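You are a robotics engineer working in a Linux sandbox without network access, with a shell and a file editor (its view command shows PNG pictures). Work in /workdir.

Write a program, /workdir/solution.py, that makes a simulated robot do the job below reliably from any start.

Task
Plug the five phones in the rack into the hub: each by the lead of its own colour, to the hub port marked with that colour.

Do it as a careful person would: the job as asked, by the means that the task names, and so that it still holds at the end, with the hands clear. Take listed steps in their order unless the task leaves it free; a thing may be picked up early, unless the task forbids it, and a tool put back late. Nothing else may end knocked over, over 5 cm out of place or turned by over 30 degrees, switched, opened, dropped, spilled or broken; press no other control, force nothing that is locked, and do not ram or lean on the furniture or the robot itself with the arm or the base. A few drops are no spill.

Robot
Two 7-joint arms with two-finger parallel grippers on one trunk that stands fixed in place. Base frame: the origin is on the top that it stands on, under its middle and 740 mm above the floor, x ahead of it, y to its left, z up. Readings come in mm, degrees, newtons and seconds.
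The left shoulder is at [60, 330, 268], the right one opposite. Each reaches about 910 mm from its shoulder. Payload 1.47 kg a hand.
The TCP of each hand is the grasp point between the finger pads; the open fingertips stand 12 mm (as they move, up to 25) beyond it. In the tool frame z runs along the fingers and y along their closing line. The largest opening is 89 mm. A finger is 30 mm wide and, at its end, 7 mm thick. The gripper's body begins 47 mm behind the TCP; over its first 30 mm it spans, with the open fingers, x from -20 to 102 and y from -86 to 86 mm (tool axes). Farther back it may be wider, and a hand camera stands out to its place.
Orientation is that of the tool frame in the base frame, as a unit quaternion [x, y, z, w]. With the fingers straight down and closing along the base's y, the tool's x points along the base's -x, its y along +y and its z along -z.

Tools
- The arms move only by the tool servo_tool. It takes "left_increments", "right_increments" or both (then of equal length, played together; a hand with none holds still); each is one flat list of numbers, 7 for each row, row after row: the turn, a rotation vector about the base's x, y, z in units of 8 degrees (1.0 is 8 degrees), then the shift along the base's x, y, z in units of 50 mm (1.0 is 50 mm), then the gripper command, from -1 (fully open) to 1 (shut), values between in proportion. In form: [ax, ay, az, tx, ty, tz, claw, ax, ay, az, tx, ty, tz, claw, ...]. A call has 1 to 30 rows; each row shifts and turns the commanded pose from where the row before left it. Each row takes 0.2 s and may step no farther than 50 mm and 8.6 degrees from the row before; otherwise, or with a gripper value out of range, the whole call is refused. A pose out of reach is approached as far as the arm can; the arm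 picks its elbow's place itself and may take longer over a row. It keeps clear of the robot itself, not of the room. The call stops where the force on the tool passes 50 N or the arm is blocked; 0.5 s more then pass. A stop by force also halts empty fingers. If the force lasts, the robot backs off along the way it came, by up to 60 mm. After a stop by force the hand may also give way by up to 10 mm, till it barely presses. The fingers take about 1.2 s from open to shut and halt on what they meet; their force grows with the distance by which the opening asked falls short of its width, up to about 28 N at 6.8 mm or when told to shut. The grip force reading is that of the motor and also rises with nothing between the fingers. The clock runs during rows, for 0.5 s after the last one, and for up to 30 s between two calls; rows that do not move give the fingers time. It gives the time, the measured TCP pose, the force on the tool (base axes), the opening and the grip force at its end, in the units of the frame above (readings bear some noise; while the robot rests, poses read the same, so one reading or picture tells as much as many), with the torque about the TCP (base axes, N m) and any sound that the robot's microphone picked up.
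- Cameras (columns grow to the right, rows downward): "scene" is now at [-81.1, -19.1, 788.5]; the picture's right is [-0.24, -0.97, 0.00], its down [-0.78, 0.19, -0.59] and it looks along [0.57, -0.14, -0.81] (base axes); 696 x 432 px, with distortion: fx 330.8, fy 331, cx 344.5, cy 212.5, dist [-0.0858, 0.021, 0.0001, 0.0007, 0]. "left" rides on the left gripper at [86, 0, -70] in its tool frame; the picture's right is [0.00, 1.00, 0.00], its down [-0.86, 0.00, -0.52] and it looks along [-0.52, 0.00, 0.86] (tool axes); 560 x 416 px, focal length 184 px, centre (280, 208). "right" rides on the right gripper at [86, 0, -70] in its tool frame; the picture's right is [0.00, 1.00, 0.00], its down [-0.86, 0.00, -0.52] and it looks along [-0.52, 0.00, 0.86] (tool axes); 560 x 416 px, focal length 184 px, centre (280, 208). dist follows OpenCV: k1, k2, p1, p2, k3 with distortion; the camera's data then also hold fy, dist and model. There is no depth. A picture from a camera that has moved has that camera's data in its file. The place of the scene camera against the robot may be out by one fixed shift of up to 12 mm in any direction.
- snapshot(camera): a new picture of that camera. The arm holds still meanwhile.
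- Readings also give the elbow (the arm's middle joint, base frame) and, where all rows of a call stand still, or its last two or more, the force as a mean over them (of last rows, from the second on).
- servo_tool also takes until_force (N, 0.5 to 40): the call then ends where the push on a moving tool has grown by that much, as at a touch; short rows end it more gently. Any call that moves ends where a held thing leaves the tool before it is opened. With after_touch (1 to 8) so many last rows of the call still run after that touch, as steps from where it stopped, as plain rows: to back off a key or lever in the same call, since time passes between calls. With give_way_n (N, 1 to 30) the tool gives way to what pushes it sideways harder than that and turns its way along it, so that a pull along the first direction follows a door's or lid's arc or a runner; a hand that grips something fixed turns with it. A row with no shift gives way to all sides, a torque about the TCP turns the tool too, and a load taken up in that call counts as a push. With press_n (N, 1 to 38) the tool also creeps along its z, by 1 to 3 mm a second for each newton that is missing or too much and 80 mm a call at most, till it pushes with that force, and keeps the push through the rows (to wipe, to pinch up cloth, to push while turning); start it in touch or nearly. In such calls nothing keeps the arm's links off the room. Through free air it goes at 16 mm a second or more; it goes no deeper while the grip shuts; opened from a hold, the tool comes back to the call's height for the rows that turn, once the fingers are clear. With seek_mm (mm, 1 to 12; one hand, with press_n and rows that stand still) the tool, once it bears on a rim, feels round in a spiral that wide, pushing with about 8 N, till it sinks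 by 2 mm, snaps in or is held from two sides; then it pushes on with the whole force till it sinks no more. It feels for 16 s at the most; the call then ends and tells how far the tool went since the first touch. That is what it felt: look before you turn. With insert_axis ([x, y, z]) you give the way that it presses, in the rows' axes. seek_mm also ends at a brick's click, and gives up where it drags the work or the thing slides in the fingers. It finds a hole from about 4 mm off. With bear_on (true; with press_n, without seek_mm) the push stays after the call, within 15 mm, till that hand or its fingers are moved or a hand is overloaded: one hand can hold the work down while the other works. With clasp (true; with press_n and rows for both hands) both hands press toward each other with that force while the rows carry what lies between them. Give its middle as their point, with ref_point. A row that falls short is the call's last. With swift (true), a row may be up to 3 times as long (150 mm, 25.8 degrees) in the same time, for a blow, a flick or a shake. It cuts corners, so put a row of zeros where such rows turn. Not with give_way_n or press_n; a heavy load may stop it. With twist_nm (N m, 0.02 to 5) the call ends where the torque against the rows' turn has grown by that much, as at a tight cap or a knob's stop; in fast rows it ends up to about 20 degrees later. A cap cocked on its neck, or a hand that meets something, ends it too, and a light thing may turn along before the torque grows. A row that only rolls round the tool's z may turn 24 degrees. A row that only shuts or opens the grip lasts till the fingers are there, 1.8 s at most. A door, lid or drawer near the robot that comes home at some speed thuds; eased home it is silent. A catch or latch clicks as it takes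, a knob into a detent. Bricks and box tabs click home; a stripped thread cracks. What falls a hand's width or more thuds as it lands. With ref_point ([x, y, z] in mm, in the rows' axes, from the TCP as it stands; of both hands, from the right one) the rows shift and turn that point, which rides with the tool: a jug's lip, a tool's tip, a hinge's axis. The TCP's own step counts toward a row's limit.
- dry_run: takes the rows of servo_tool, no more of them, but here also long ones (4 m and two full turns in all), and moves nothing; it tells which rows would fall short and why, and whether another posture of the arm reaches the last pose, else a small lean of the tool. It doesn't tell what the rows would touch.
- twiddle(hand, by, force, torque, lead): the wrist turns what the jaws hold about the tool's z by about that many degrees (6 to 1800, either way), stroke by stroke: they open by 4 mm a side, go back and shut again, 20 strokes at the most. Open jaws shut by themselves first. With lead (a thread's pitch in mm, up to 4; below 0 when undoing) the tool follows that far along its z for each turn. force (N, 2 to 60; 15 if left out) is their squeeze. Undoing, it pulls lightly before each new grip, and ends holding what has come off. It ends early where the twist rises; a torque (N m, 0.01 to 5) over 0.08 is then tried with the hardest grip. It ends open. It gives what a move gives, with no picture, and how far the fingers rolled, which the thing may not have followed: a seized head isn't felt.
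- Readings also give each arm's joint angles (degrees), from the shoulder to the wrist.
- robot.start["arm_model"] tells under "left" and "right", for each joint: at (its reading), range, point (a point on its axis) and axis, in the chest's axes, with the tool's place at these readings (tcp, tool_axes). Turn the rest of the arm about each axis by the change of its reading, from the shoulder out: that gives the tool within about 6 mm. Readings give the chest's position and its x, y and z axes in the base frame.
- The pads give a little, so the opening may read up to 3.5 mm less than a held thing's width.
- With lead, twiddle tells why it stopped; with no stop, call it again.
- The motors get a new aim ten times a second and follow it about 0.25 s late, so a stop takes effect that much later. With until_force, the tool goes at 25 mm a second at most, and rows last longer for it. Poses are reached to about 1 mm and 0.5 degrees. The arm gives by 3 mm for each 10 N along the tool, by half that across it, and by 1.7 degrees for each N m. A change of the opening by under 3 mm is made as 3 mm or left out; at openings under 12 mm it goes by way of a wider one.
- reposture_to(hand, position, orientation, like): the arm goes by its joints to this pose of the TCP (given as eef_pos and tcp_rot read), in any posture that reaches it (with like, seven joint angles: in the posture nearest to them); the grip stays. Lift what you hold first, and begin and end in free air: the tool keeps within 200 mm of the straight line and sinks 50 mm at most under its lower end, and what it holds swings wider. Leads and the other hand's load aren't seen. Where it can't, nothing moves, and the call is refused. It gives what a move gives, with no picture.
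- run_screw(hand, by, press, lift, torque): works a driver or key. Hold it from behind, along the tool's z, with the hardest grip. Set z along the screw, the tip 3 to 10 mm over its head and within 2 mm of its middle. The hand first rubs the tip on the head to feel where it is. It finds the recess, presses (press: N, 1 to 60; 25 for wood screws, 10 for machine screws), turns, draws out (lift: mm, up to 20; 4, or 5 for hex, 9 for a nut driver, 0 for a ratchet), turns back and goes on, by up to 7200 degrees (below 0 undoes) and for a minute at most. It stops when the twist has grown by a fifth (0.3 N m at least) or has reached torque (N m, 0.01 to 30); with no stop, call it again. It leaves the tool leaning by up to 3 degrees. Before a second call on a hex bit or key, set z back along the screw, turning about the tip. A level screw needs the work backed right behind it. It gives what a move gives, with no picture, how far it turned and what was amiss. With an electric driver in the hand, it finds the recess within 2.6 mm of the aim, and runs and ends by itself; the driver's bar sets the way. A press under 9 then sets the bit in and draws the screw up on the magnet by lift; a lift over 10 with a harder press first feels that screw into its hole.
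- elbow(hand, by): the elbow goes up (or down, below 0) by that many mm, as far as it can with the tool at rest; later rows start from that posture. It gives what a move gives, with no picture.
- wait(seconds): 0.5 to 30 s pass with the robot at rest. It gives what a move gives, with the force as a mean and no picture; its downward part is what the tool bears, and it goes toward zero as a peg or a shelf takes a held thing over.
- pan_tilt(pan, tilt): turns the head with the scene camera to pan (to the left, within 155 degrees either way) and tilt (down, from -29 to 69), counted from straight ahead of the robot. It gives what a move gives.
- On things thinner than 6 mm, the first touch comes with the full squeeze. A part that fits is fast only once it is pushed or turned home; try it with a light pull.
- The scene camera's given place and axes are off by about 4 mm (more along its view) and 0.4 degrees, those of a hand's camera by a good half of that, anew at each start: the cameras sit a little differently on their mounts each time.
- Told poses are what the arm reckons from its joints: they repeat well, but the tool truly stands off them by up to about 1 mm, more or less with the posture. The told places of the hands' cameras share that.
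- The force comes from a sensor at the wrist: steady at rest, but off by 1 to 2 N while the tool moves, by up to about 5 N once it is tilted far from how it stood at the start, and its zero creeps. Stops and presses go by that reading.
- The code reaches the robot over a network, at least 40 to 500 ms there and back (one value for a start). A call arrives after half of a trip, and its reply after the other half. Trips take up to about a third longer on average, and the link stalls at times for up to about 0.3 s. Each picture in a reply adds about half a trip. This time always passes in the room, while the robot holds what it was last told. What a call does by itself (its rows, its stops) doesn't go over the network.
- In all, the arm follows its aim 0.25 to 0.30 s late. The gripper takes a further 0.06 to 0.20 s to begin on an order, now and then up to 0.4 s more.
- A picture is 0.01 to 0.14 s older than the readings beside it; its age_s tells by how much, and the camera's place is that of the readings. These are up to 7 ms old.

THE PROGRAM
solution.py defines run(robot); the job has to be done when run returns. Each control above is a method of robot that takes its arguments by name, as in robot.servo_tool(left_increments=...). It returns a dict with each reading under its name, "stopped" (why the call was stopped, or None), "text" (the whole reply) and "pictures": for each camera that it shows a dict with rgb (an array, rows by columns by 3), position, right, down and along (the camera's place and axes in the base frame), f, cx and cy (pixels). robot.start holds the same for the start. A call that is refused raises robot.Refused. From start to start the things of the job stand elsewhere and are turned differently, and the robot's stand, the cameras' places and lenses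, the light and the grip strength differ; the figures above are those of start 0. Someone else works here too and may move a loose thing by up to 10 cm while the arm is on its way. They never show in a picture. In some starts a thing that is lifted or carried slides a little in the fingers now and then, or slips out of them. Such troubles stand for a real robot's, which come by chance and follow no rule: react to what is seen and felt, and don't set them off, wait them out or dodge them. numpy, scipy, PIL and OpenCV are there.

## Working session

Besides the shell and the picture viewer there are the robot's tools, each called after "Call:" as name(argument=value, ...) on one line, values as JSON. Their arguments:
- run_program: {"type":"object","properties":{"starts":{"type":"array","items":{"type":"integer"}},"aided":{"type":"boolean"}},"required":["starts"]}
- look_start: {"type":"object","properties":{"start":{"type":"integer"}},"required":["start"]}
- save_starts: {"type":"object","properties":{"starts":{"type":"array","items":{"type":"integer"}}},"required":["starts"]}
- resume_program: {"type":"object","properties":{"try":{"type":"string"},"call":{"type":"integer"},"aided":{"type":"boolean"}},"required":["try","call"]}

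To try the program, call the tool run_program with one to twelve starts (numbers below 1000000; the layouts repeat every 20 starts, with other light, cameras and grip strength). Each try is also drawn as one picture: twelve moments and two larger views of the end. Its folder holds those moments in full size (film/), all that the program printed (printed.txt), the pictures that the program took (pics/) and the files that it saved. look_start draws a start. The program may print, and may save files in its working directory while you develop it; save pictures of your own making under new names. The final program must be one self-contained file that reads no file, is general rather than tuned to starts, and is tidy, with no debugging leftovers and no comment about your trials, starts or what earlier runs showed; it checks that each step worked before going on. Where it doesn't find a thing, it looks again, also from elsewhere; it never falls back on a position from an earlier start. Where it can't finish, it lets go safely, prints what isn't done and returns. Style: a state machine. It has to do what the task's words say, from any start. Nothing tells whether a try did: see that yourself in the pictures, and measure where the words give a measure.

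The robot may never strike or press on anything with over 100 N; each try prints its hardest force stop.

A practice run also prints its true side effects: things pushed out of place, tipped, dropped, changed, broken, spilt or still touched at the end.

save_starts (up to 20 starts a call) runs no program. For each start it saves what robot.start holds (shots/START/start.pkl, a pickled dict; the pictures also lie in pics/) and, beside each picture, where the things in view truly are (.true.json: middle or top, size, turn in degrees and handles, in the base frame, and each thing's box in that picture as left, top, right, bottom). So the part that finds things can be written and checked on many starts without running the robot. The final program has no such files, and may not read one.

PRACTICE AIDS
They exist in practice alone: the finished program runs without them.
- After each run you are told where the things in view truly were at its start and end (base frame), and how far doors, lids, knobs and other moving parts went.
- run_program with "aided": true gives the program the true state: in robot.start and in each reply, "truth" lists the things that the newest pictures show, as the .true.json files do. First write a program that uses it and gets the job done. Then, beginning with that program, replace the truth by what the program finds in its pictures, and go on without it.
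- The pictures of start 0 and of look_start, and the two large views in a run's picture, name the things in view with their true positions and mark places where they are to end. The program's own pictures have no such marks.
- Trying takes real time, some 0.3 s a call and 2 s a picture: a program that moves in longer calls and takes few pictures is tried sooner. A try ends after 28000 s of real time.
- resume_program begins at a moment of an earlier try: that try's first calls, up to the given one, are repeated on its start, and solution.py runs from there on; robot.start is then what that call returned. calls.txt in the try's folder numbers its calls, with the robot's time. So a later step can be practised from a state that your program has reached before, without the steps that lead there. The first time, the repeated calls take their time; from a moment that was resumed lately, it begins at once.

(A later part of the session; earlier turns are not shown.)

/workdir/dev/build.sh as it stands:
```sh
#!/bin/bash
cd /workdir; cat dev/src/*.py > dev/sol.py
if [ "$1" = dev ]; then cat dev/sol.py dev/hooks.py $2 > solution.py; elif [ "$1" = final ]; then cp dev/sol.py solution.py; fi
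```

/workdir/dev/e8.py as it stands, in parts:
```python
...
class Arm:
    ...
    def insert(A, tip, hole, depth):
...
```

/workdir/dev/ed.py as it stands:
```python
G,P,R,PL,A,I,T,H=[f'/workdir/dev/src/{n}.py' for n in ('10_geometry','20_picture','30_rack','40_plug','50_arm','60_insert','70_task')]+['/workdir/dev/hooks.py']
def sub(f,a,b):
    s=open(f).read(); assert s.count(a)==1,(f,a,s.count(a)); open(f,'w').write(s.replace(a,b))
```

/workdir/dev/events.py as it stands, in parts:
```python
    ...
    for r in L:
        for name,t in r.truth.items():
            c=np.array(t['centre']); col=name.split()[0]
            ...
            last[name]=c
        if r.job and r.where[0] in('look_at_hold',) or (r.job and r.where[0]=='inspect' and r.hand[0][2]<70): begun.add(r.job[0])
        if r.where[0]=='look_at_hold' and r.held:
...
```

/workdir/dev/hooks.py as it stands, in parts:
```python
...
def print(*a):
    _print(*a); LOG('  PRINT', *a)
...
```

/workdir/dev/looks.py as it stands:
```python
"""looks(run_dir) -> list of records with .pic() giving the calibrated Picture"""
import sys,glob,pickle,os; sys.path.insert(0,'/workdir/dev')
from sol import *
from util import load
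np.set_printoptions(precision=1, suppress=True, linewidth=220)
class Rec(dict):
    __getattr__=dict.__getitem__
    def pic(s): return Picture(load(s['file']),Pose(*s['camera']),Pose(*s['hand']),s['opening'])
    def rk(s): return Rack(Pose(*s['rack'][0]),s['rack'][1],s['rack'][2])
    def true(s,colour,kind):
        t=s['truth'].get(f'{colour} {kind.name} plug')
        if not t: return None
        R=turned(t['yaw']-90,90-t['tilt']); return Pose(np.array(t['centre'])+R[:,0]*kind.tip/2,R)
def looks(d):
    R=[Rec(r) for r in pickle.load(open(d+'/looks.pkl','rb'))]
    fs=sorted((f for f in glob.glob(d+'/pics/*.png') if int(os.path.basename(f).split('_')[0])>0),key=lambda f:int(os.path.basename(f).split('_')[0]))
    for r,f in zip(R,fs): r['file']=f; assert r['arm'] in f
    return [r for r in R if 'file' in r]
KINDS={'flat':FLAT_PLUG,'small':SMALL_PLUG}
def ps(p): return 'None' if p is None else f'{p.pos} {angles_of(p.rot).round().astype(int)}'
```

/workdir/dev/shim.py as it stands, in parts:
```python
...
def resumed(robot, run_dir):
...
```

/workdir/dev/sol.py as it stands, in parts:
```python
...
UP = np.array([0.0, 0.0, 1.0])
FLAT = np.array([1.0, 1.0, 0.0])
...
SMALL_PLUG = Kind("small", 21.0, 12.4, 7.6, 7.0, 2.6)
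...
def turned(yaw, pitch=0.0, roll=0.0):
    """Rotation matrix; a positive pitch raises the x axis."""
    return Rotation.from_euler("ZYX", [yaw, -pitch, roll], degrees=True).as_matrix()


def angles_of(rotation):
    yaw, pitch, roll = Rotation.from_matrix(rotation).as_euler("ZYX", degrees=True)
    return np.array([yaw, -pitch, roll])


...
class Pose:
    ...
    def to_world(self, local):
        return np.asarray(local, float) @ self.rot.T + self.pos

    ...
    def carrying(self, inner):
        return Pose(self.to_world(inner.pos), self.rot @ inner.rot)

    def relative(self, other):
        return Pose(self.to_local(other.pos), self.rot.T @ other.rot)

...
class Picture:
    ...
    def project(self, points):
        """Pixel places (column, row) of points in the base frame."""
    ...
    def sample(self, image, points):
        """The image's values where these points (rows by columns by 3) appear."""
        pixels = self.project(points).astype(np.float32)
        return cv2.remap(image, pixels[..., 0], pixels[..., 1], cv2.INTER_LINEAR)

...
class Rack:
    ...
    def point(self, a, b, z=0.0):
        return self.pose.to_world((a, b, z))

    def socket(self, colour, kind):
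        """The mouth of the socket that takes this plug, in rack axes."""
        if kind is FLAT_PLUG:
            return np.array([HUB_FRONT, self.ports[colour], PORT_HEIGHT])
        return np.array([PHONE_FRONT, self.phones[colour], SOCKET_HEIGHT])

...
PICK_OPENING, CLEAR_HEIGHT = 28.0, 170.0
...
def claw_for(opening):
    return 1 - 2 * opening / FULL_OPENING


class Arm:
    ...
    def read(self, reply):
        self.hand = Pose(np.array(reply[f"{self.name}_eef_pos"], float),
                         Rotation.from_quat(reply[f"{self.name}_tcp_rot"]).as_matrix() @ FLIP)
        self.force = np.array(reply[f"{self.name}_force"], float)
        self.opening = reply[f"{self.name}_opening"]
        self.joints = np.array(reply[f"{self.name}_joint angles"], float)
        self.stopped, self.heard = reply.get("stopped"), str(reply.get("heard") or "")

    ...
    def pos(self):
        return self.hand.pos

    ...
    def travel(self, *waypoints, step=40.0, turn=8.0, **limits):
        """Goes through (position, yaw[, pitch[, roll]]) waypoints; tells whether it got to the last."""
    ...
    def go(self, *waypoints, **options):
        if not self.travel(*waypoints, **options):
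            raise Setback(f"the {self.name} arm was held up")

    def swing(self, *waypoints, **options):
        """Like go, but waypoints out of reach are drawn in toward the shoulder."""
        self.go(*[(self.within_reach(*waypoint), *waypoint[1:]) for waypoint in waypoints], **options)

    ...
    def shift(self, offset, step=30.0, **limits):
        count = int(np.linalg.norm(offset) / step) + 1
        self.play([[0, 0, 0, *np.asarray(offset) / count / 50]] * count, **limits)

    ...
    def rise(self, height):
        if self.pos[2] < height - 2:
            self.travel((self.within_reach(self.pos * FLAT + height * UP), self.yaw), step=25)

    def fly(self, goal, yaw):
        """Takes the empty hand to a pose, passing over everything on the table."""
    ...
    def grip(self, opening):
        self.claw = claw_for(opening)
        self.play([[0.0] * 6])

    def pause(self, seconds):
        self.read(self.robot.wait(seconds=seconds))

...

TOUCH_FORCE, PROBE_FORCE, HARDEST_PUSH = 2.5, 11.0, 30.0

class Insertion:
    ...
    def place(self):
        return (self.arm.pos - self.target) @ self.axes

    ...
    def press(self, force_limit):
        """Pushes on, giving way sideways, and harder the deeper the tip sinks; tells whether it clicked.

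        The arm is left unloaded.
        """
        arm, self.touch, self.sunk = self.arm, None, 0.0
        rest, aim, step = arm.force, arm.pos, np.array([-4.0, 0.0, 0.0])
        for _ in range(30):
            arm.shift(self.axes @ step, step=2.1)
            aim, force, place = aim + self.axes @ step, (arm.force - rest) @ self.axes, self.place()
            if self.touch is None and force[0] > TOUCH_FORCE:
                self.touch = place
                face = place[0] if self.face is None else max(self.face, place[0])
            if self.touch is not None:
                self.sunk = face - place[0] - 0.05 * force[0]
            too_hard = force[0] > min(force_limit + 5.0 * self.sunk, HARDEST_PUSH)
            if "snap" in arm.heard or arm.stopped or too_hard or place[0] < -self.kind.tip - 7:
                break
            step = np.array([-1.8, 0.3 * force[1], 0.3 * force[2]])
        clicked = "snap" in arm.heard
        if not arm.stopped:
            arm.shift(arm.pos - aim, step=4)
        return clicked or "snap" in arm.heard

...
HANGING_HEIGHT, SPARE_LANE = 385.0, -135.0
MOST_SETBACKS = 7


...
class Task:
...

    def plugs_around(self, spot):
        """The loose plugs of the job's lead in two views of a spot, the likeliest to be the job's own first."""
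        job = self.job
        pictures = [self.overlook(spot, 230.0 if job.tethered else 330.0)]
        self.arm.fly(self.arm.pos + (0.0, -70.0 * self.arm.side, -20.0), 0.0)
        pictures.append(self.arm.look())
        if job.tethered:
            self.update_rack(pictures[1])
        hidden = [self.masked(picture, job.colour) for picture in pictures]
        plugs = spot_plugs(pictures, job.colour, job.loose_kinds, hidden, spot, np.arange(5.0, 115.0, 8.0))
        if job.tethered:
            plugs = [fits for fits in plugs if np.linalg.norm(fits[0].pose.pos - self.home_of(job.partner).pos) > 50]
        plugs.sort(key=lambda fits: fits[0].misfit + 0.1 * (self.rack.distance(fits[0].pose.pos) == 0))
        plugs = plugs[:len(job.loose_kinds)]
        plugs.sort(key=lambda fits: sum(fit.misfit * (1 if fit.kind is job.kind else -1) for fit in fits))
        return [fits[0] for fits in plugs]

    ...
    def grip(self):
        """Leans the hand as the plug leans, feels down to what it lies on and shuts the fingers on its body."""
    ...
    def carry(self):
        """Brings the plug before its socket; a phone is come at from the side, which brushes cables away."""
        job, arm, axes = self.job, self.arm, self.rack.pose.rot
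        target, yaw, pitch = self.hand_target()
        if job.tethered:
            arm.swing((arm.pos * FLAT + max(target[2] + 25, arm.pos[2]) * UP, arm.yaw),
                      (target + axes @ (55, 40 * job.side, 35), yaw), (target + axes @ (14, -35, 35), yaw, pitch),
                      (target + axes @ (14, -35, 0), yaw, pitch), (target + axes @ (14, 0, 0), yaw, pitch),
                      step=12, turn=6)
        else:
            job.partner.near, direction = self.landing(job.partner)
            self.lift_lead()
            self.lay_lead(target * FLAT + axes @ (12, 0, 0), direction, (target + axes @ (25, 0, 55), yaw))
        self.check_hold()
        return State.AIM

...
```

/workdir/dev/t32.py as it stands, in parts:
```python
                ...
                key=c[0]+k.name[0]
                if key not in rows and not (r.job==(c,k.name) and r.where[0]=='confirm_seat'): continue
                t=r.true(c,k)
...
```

```bash
cd /workdir && cat > dev/x2.py <<'E'

np.set_printoptions(precision=1, suppress=True, linewidth=250)
def run(robot):
    t=resumed(robot,'021_start18'); arm=t.left; arm.claw=1.0; ax=t.rack.pose.rot
    home=t.rack.pose.carrying(Pose(t.rack.socket('blue',SMALL_PLUG)+(10.5,0,0),np.eye(3)))
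    def truth(w=''):
        r=robot.snapshot(camera='left'); T={x['name']:x for x in r['truth']}; q=T.get('blue small plug')
        R=turned(q['yaw']-90,90-q['tilt']); h=home.relative(Pose(np.array(q['centre'])+R[:,0]*3.5,R)); print('   truth',w,q['centre'],h.pos,angles_of(h.rot),[x['centre'] for x in r['truth'] if 'phone' in x['name']],arm.heard,arm.force@ax,arm.opening)
    p0=arm.pos; y0=arm.yaw
    def steps(d,n,stop):
        out=[]; f=np.zeros(3)
        for i in range(n):
            arm.shift(ax@(d,0.3*f[1],0.3*f[2]),step=3); f=arm.force@ax; p=(arm.pos-p0)@ax
            out.append(f'{p[0]:.1f}:{f[0]:.1f}'+(f'<{arm.heard}>' if arm.heard else ''))
            if stop(p,f): break
        print('step',d,' '.join(out),'| last',p,f)
    truth('held')
    arm.grip(24.4); truth('open')
    arm.travel((arm.pos + 40 * UP, arm.yaw, arm.hand.pitch), step=20); truth('up')
    arm.claw=claw_for(28); arm.rise(170); truth('170')
    arm.fly(home.to_world((-62, 0, 0)) * FLAT + CLEAR_HEIGHT * UP, t.rack.pose.yaw); truth('view')
    for i in range(3): arm.pause(30); truth()
    arm.fly(p0+40*UP,y0); arm.go((p0,y0),step=5); truth('down'); arm.grip(0); truth('grip')
    steps(1.0,30,lambda p,f:p[0]>8 or f[0]<-20); truth()
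E
cat dev/sol.py dev/shim.py dev/x2.py > solution.py; cat dev/t22.py | head -20; python - <<'E'
import sys; sys.path.insert(0,'/workdir/dev')
from looks import *
L=looks('/workdir/runs/021_start18')
ims=[]
for r in L:
    if r.n in (185,202,252,482):
        p=r.pic(); rk=r.rk(); c=p.project(rk.point(130,88,49)).astype(int); im=cv2.imread(r.file)
        x0=int(np.clip(c[0]-80,0,400)); y0=int(np.clip(c[1]-70,0,416-140))
        ims.append(cv2.resize(im[y0:y0+140,x0:x0+160],None,fx=4,fy=4,interpolation=cv2.INTER_CUBIC))
cv2.imwrite('/tmp/a.png',np.vstack([np.hstack(ims[:2]),np.hstack(ims[2:])]))
E
```

```text
from looks import *
import sys
ims=[]
for a in sys.argv[2:]:
    d,c,k=a.split(':')
    L=looks('runs/'+d)
    for r in [r for r in L if r.job==(c,k) and r.where[:2]==['look_at_hold','aim']][:1]:
        im=cv2.imread(r.file)[110:330,170:390]; im=cv2.resize(im,None,fx=1.9,fy=1.9,interpolation=cv2.INTER_CUBIC); cv2.putText(im,a,(3,14),0,0.5,(0,255,255),1); ims.append(im)
while len(ims)%3: ims.append(ims[0]*0)
cv2.imwrite(sys.argv[1],np.vstack([np.hstack(ims[i:i+3]) for i in range(0,len(ims),3)]))
```

Call:
resume_program(try="021_start18", call=197, aided=true)

```text
start 18: the program ran to its end; ended at 388 s after 33 calls; force stops 0; side effects: fr lead blue c is still touched; picture: runs/024_start18/film.png
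truly, at the start (base frame, mm): green lead middle [497.0, -456.0, 7.0]; green flat plug middle [354.0, -452.0, 9.0], turned 88.0 degrees; green small plug middle [638.0, -460.0, 9.0], turned -92.0 degrees; red lead middle [486.0, -418.0, 7.0]; red flat plug middle [630.0, -422.0, 9.0], turned -92.0 degrees; red small plug middle [345.0, -413.0, 9.0], turned 88.0 degrees; purple lead middle [498.0, -380.0, 7.0]; purple flat plug middle [355.0, -376.0, 9.0], turned 88.0 degrees; purple small plug middle [640.0, -384.0, 9.0], turned -92.0 degrees; blue lead middle [487.0, -341.0, 7.0]; blue flat plug middle [630.0, -346.0, 9.0], turned -92.0 degrees; blue small plug middle [345.0, -337.0, 9.0], turned 88.0 degrees; yellow lead middle [498.0, -304.0, 7.0]; yellow flat plug middle [354.0, -300.0, 9.0], turned 88.0 degrees; yellow small plug middle [639.0, -308.0, 9.0], turned -92.0 degrees; flashing hub middle [363.0, 34.0, 86.0], turned 99.0 degrees
truly, at the end (base frame, mm): green lead middle [494.0, 126.0, 43.0]; green flat plug middle [389.0, 143.0, 88.0], turned 100.0 degrees; green small plug middle [485.0, 53.0, 49.0], turned 102.0 degrees; red lead middle [486.0, -418.0, 7.0]; red flat plug middle [630.0, -422.0, 9.0], turned -92.0 degrees; red small plug middle [345.0, -413.0, 9.0], turned 88.0 degrees; purple lead middle [499.0, -381.0, 7.0]; purple flat plug middle [355.0, -376.0, 9.0], turned 86.0 degrees; purple small plug middle [640.0, -384.0, 9.0], turned -92.0 degrees; blue lead middle [511.0, 75.0, 53.0]; blue flat plug middle [405.0, 40.0, 88.0], turned 98.0 degrees; blue small plug middle [483.0, 141.0, 52.0], turned 98.0 degrees; yellow lead middle [498.0, -304.0, 7.0]; yellow flat plug middle [354.0, -300.0, 9.0], turned 88.0 degrees; yellow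 small plug middle [639.0, -308.0, 9.0], turned -92.0 degrees; cased phone middle [390.0, 126.0, 49.0], turned 99.0 degrees
   truth held [473.0, 139.0, 49.0] [ 1.4 -0.2  0. ] [-0.4 -0.   0. ] [[389.0, 127.0, 49.0]]  [ 2.5  0.8 -0.1] 12.3
   truth open [473.0, 139.0, 50.0] [ 1.4 -0.3  1.1] [-2.4  2.   0. ] [[389.0, 127.0, 49.0]]  [-0.2 -0.4  0.1] 24.4
   truth up [473.0, 139.0, 50.0] [ 1.4 -0.3  1.2] [-2.4  3.   0. ] [[389.0, 127.0, 49.0]]  [-0.  -0.3 -0.1] 24.4
   truth 170 [473.0, 139.0, 50.0] [ 1.4 -0.3  1.2] [-2.4  3.   0. ] [[389.0, 127.0, 49.0]]  [-0.2 -0.3 -0.1] 27.6
   truth view [473.0, 139.0, 50.0] [ 1.4 -0.3  1.2] [-2.4  3.   0. ] [[389.0, 127.0, 49.0]]  [-0.1 -0.3 -0.1] 27.6
   truth  [473.0, 139.0, 50.0] [ 1.4 -0.3  1.2] [-2.4  3.   0. ] [[389.0, 127.0, 49.0]]  [-0.3 -0.3  0.1] 27.6
   truth  [473.0, 139.0, 50.0] [ 1.4 -0.3  1.2] [-2.4  3.   0. ] [[389.0, 127.0, 49.0]]  [-0.  -0.2  0.3] 27.6
   truth  [473.0, 139.0, 50.0] [ 1.4 -0.3  1.2] [-2.4  3.   0. ] [[389.0, 127.0, 49.0]]  [-0.3 -0.3  0.2] 27.6
   truth down [473.0, 139.0, 50.0] [ 1.4 -0.3  1.2] [-2.4  3.   0. ] [[389.0, 127.0, 49.0]]  [-0.1 -0.1  0.1] 27.6
   truth grip [474.0, 139.0, 50.0] [ 2.4 -0.3  1.2] [-0.4  3.   0. ] [[389.0, 126.0, 49.0]]  [0.2 1.2 0.2] 12.3
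step 1.0 1.1:-1.8 2.0:-1.2 2.2:-5.0 2.2:-4.7 2.3:-6.9 2.4:-8.1 2.6:-10.3 2.6:-11.0 4.4:-9.4 11.0:0.0<pop> | last [11.   0.2  1.8] [ 0.  -0.4  0.4]
   truth  [483.0, 141.0, 52.0] [11.5  0.3  3.2] [-0.4  3.   0. ] [[390.0, 126.0, 49.0]] pop [ 0.  -0.4  0.4] 12.3
```

View /tmp/a.png

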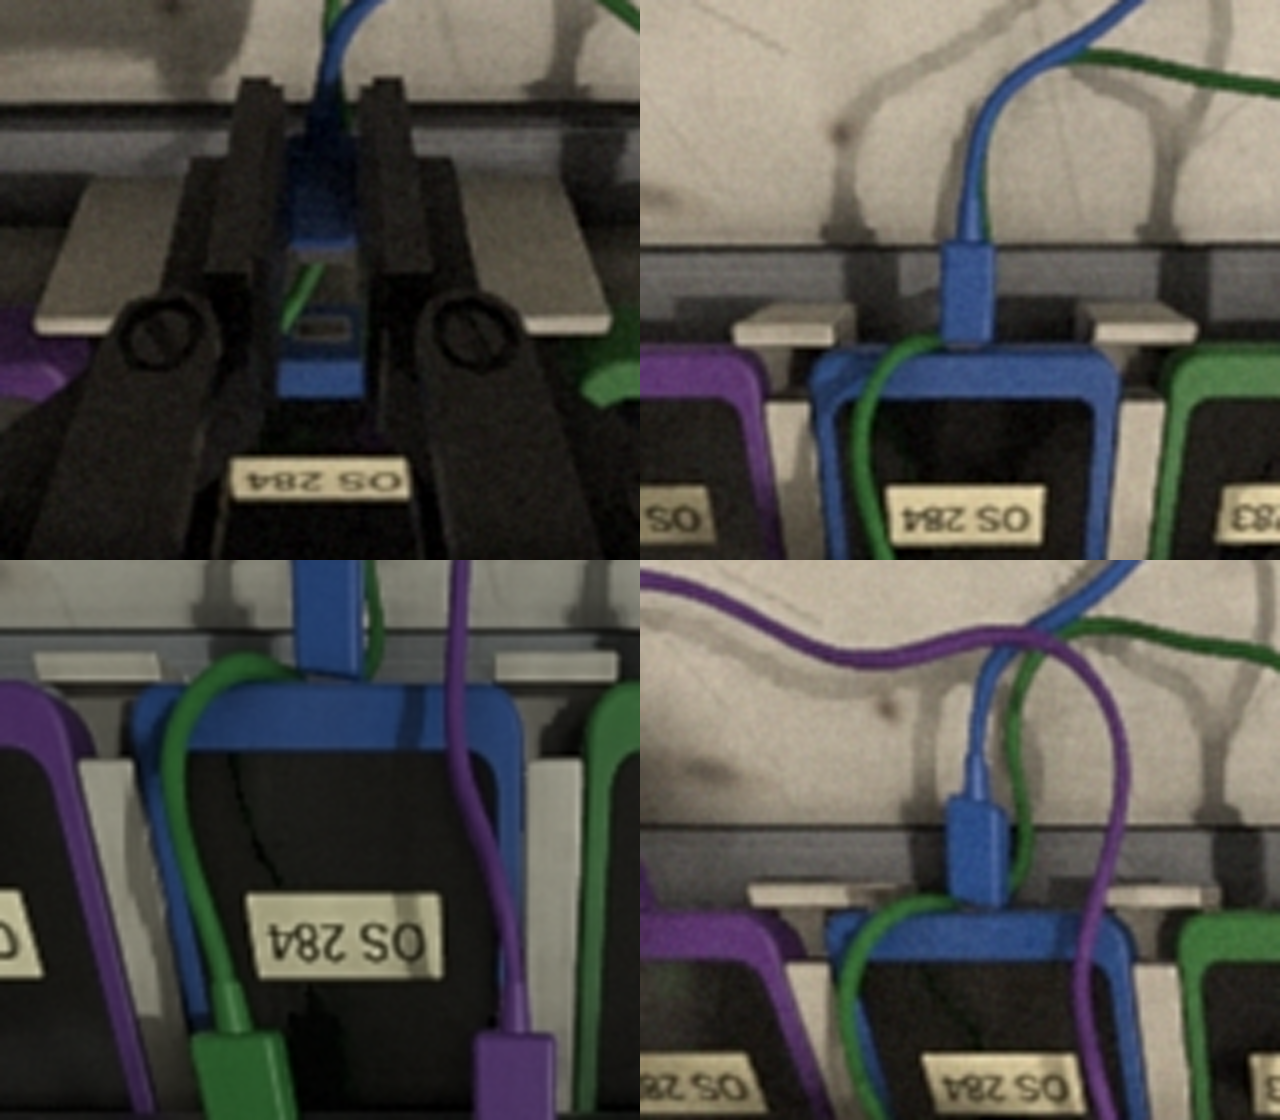

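```bash
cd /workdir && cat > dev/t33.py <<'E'
from looks import *
import sys
ims=[]
run,c=sys.argv[1:3]
for d in sorted(glob.glob(f'/workdir/runs/{run}_start*'),key=lambda d:int(d.split('start')[1])):
    L=looks(d)
    r=[r for r in L if r.job==(c,'small') and r.where[0]=='confirm_seat'][-1]
    p=r.pic(); rk=r.rk(); q=p.project(rk.point(135,rk.phones[c],49)).astype(int); im=cv2.imread(r.file)
    x0=int(np.clip(q[0]-55,0,450)); y0=int(np.clip(q[1]-65,0,416-130))
    im=cv2.resize(im[y0:y0+130,x0:x0+110],None,fx=2.8,fy=2.8,interpolation=cv2.INTER_CUBIC); cv2.putText(im,d.split('/')[-1],(3,14),0,0.5,(0,255,255),1); ims.append(im)
while len(ims)%4: ims.append(ims[0]*0)
cv2.imwrite(sys.argv[3],np.vstack([np.hstack(ims[i:i+4]) for i in range(0,len(ims),4)]))
E
cd dev; python t33.py 021 blue /tmp/a.png; python t33.py 021 yellow /tmp/b.png
```

```text
(no output)
```

View /tmp/a.png

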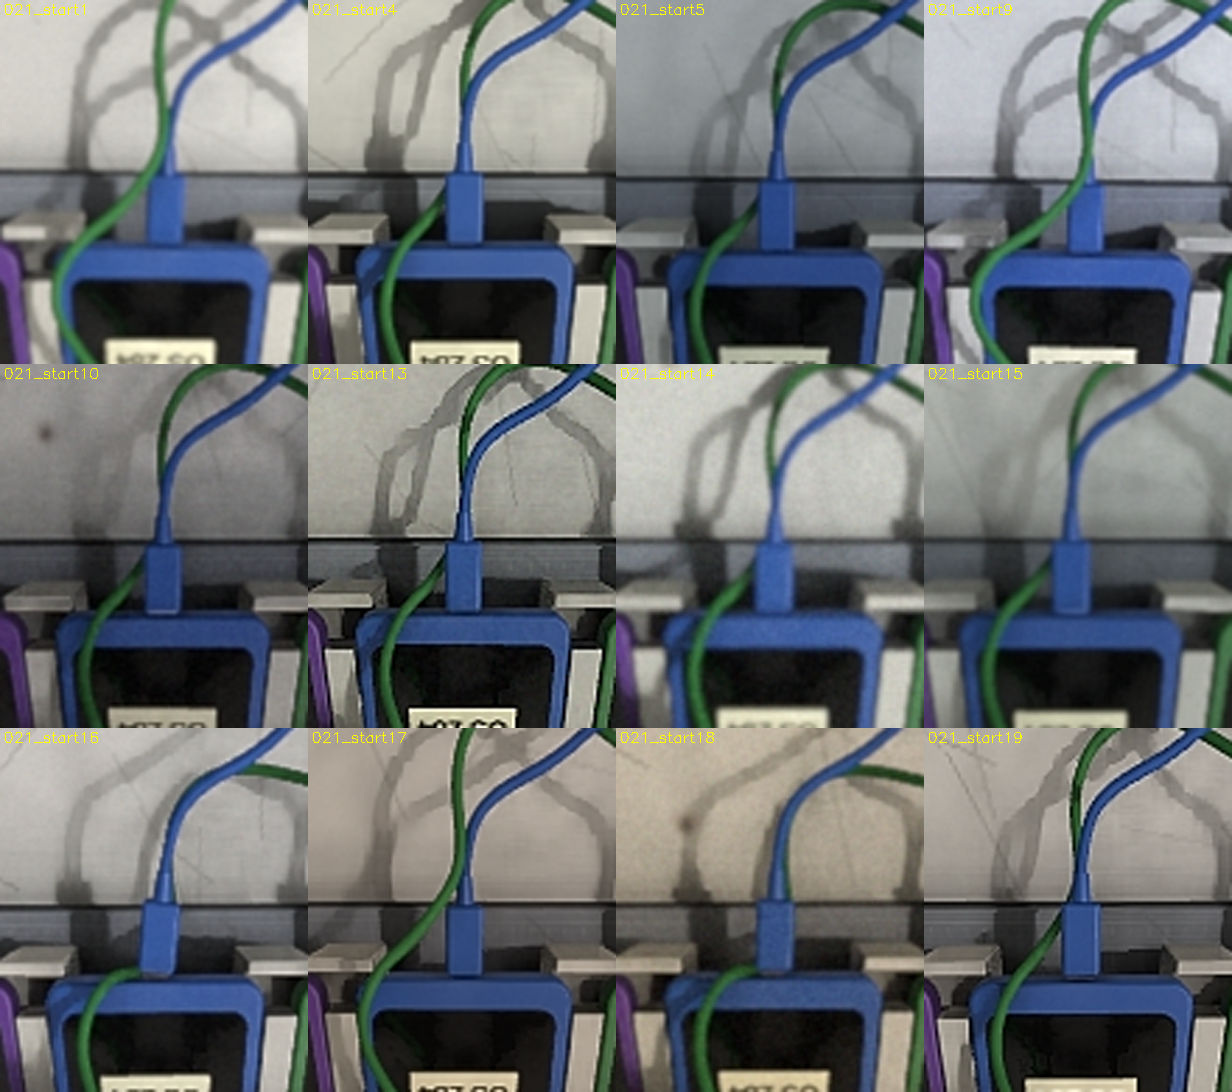

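View /tmp/b.png

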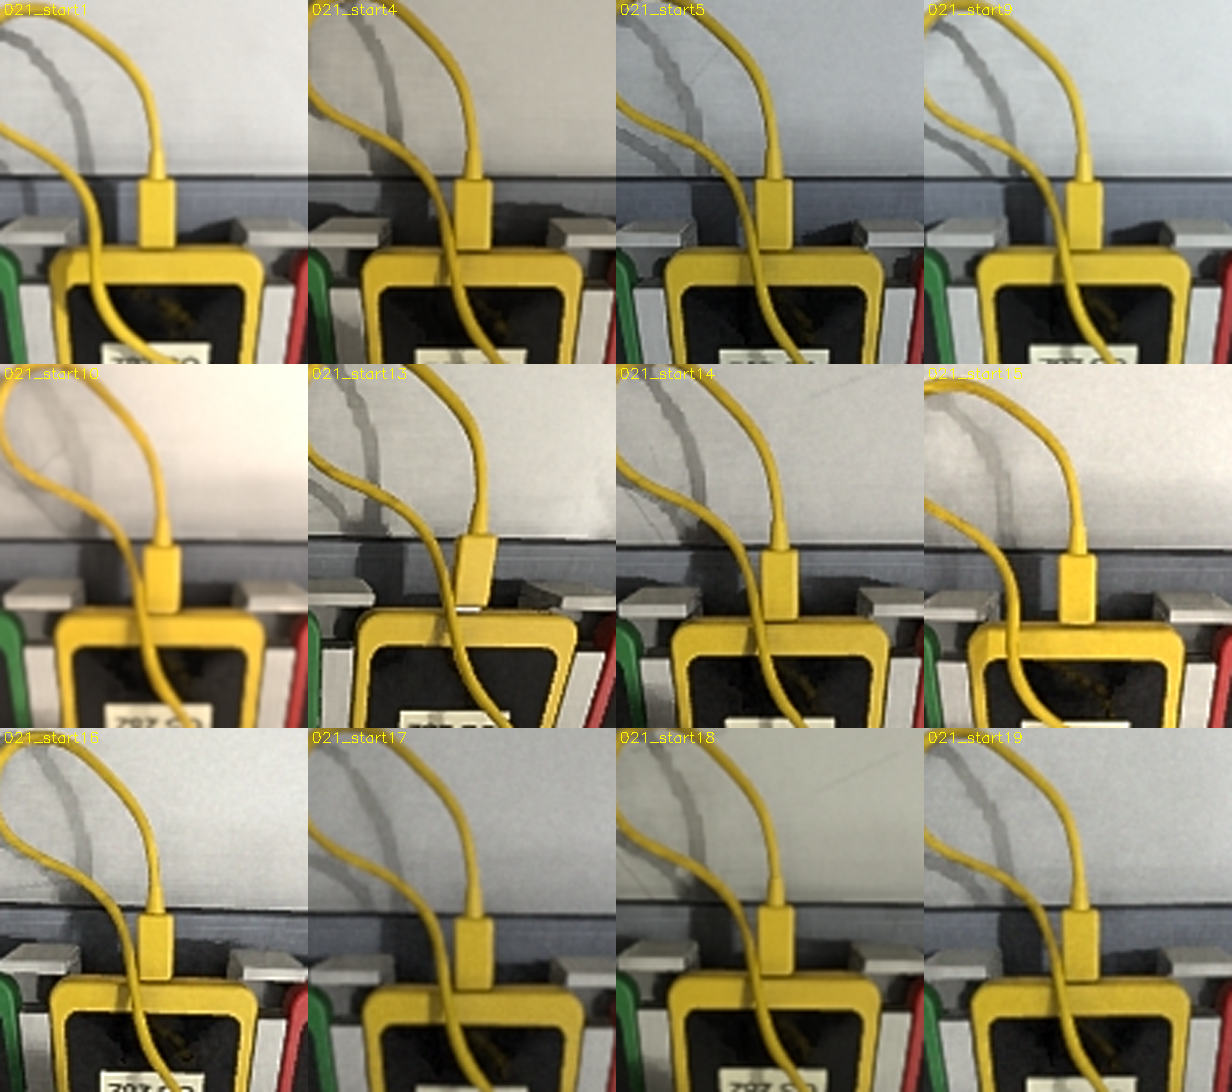

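```bash
cd /workdir && cat > dev/t34.py <<'E'
from looks import *
import sys
rows=[]
for d in sys.argv[2:]:
    L=looks('/workdir/runs/'+d); ims=[]
    pick=lambda job,w,i=-1:[r for r in L if r.job==job and r.where[0]==w][i]
    for r in (pick(('green','small'),'confirm_seat'),pick(('blue','flat'),'confirm_seat'),pick(('blue','small'),'plugs_around'),pick(('blue','small'),'confirm_seat')):
        p=r.pic(); rk=r.rk(); a,b=np.mgrid[260:40:-0.7,170:-50:-0.7]
        pts=rk.pose.to_world(np.dstack([a,b,np.full_like(a,30)]))
        im=p.sample(cv2.imread(r.file),pts); cv2.putText(im,f'{d} {r.n}',(3,14),0,0.5,(0,0,255),1); ims.append(im)
    rows.append(np.hstack(ims))
cv2.imwrite(sys.argv[1],np.vstack(rows))
E
cd dev; python t34.py /tmp/a.png 021_start18 021_start16 021_start13 021_start9
```

```text
(no output)
```

View /tmp/a.png

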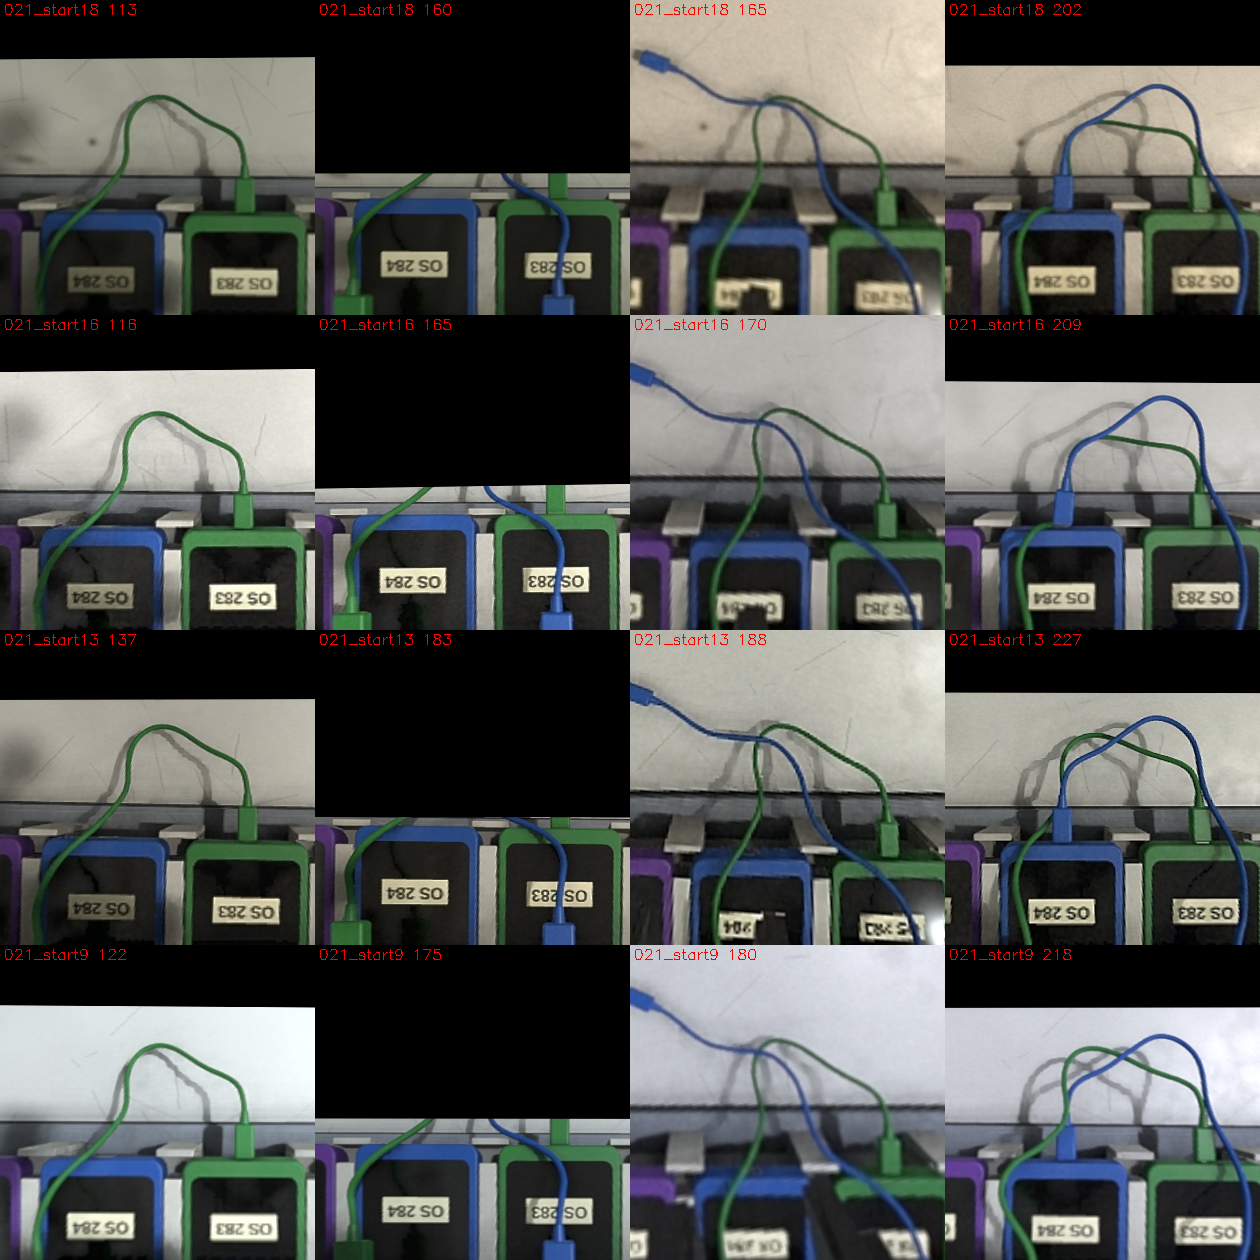

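```bash
cd /workdir/dev && python - <<'E'
from ed import *
sub(I,"TOUCH_FORCE, PROBE_FORCE, HARDEST_PUSH = 2.5, 11.0, 30.0","TOUCH_FORCE, PROBE_FORCE, HOME_FORCE, HARDEST_PUSH = 2.5, 11.0, 13.0, 30.0")
sub(I,"rest, aim, step = arm.force, arm.pos, np.array([-4.0, 0.0, 0.0])","rest, aim, step, clicked = arm.force, arm.pos, np.array([-4.0, 0.0, 0.0]), False")
sub(I,'''            too_hard = force[0] > min(force_limit + 5.0 * self.sunk, HARDEST_PUSH)
            if "snap" in arm.heard or arm.stopped or too_hard or place[0] < -self.kind.tip - 7:
                break
            step = np.array([-1.8, 0.3 * force[1], 0.3 * force[2]])
        clicked = "snap" in arm.heard
''','''            clicked |= "snap" in arm.heard
            enough = HOME_FORCE if clicked else min(force_limit + 5.0 * self.sunk, HARDEST_PUSH)
            if arm.stopped or force[0] > enough or place[0] < -self.kind.tip - 7:
                break
            step = np.array([-1.8, 0.3 * force[1], 0.3 * force[2]])
''')
sub(T,'''        """Brings the plug before its socket; a phone is come at from the side, which brushes cables away."""
''','''        """Brings the plug before its socket. A phone is come at from low beside it, which brushes cables away."""
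''')
sub(T,'''            arm.swing((arm.pos * FLAT + max(target[2] + 25, arm.pos[2]) * UP, arm.yaw),
                      (target + axes @ (55, 40 * job.side, 35), yaw), (target + axes @ (14, -35, 35), yaw, pitch),
                      (target + axes @ (14, -35, 0), yaw, pitch), (target + axes @ (14, 0, 0), yaw, pitch),
                      step=12, turn=6)
''','''            way_in = SIDE_APPROACH if job.kind is SMALL_PLUG else [(25, 0, 55)]
            arm.swing((arm.pos * FLAT + max(target[2] + 25, arm.pos[2]) * UP, arm.yaw),
                      (target + axes @ (55, 40 * job.side, 35), yaw),
                      *[(target + axes @ offset, yaw, pitch) for offset in way_in], step=12, turn=6)
''')
sub(T,"MOST_SETBACKS = 7\n","SIDE_APPROACH = ((14, -45, 35), (14, -45, -15), (14, 0, -15), (14, 0, 0))\nMOST_SETBACKS = 7\n")
s=open('events.py').read().replace("r.where[0]=='inspect'","r.where[0]=='measure'").replace("        for name,t in r.truth.items():","        if r.job and r.where[0]=='look_at_hold': begun.add(r.job[0])\n        for name,t in r.truth.items():"); open('events.py','w').write(s)
E
bash build.sh dev; cd ..; python -c "import solution"
```

```text
(no output)
```

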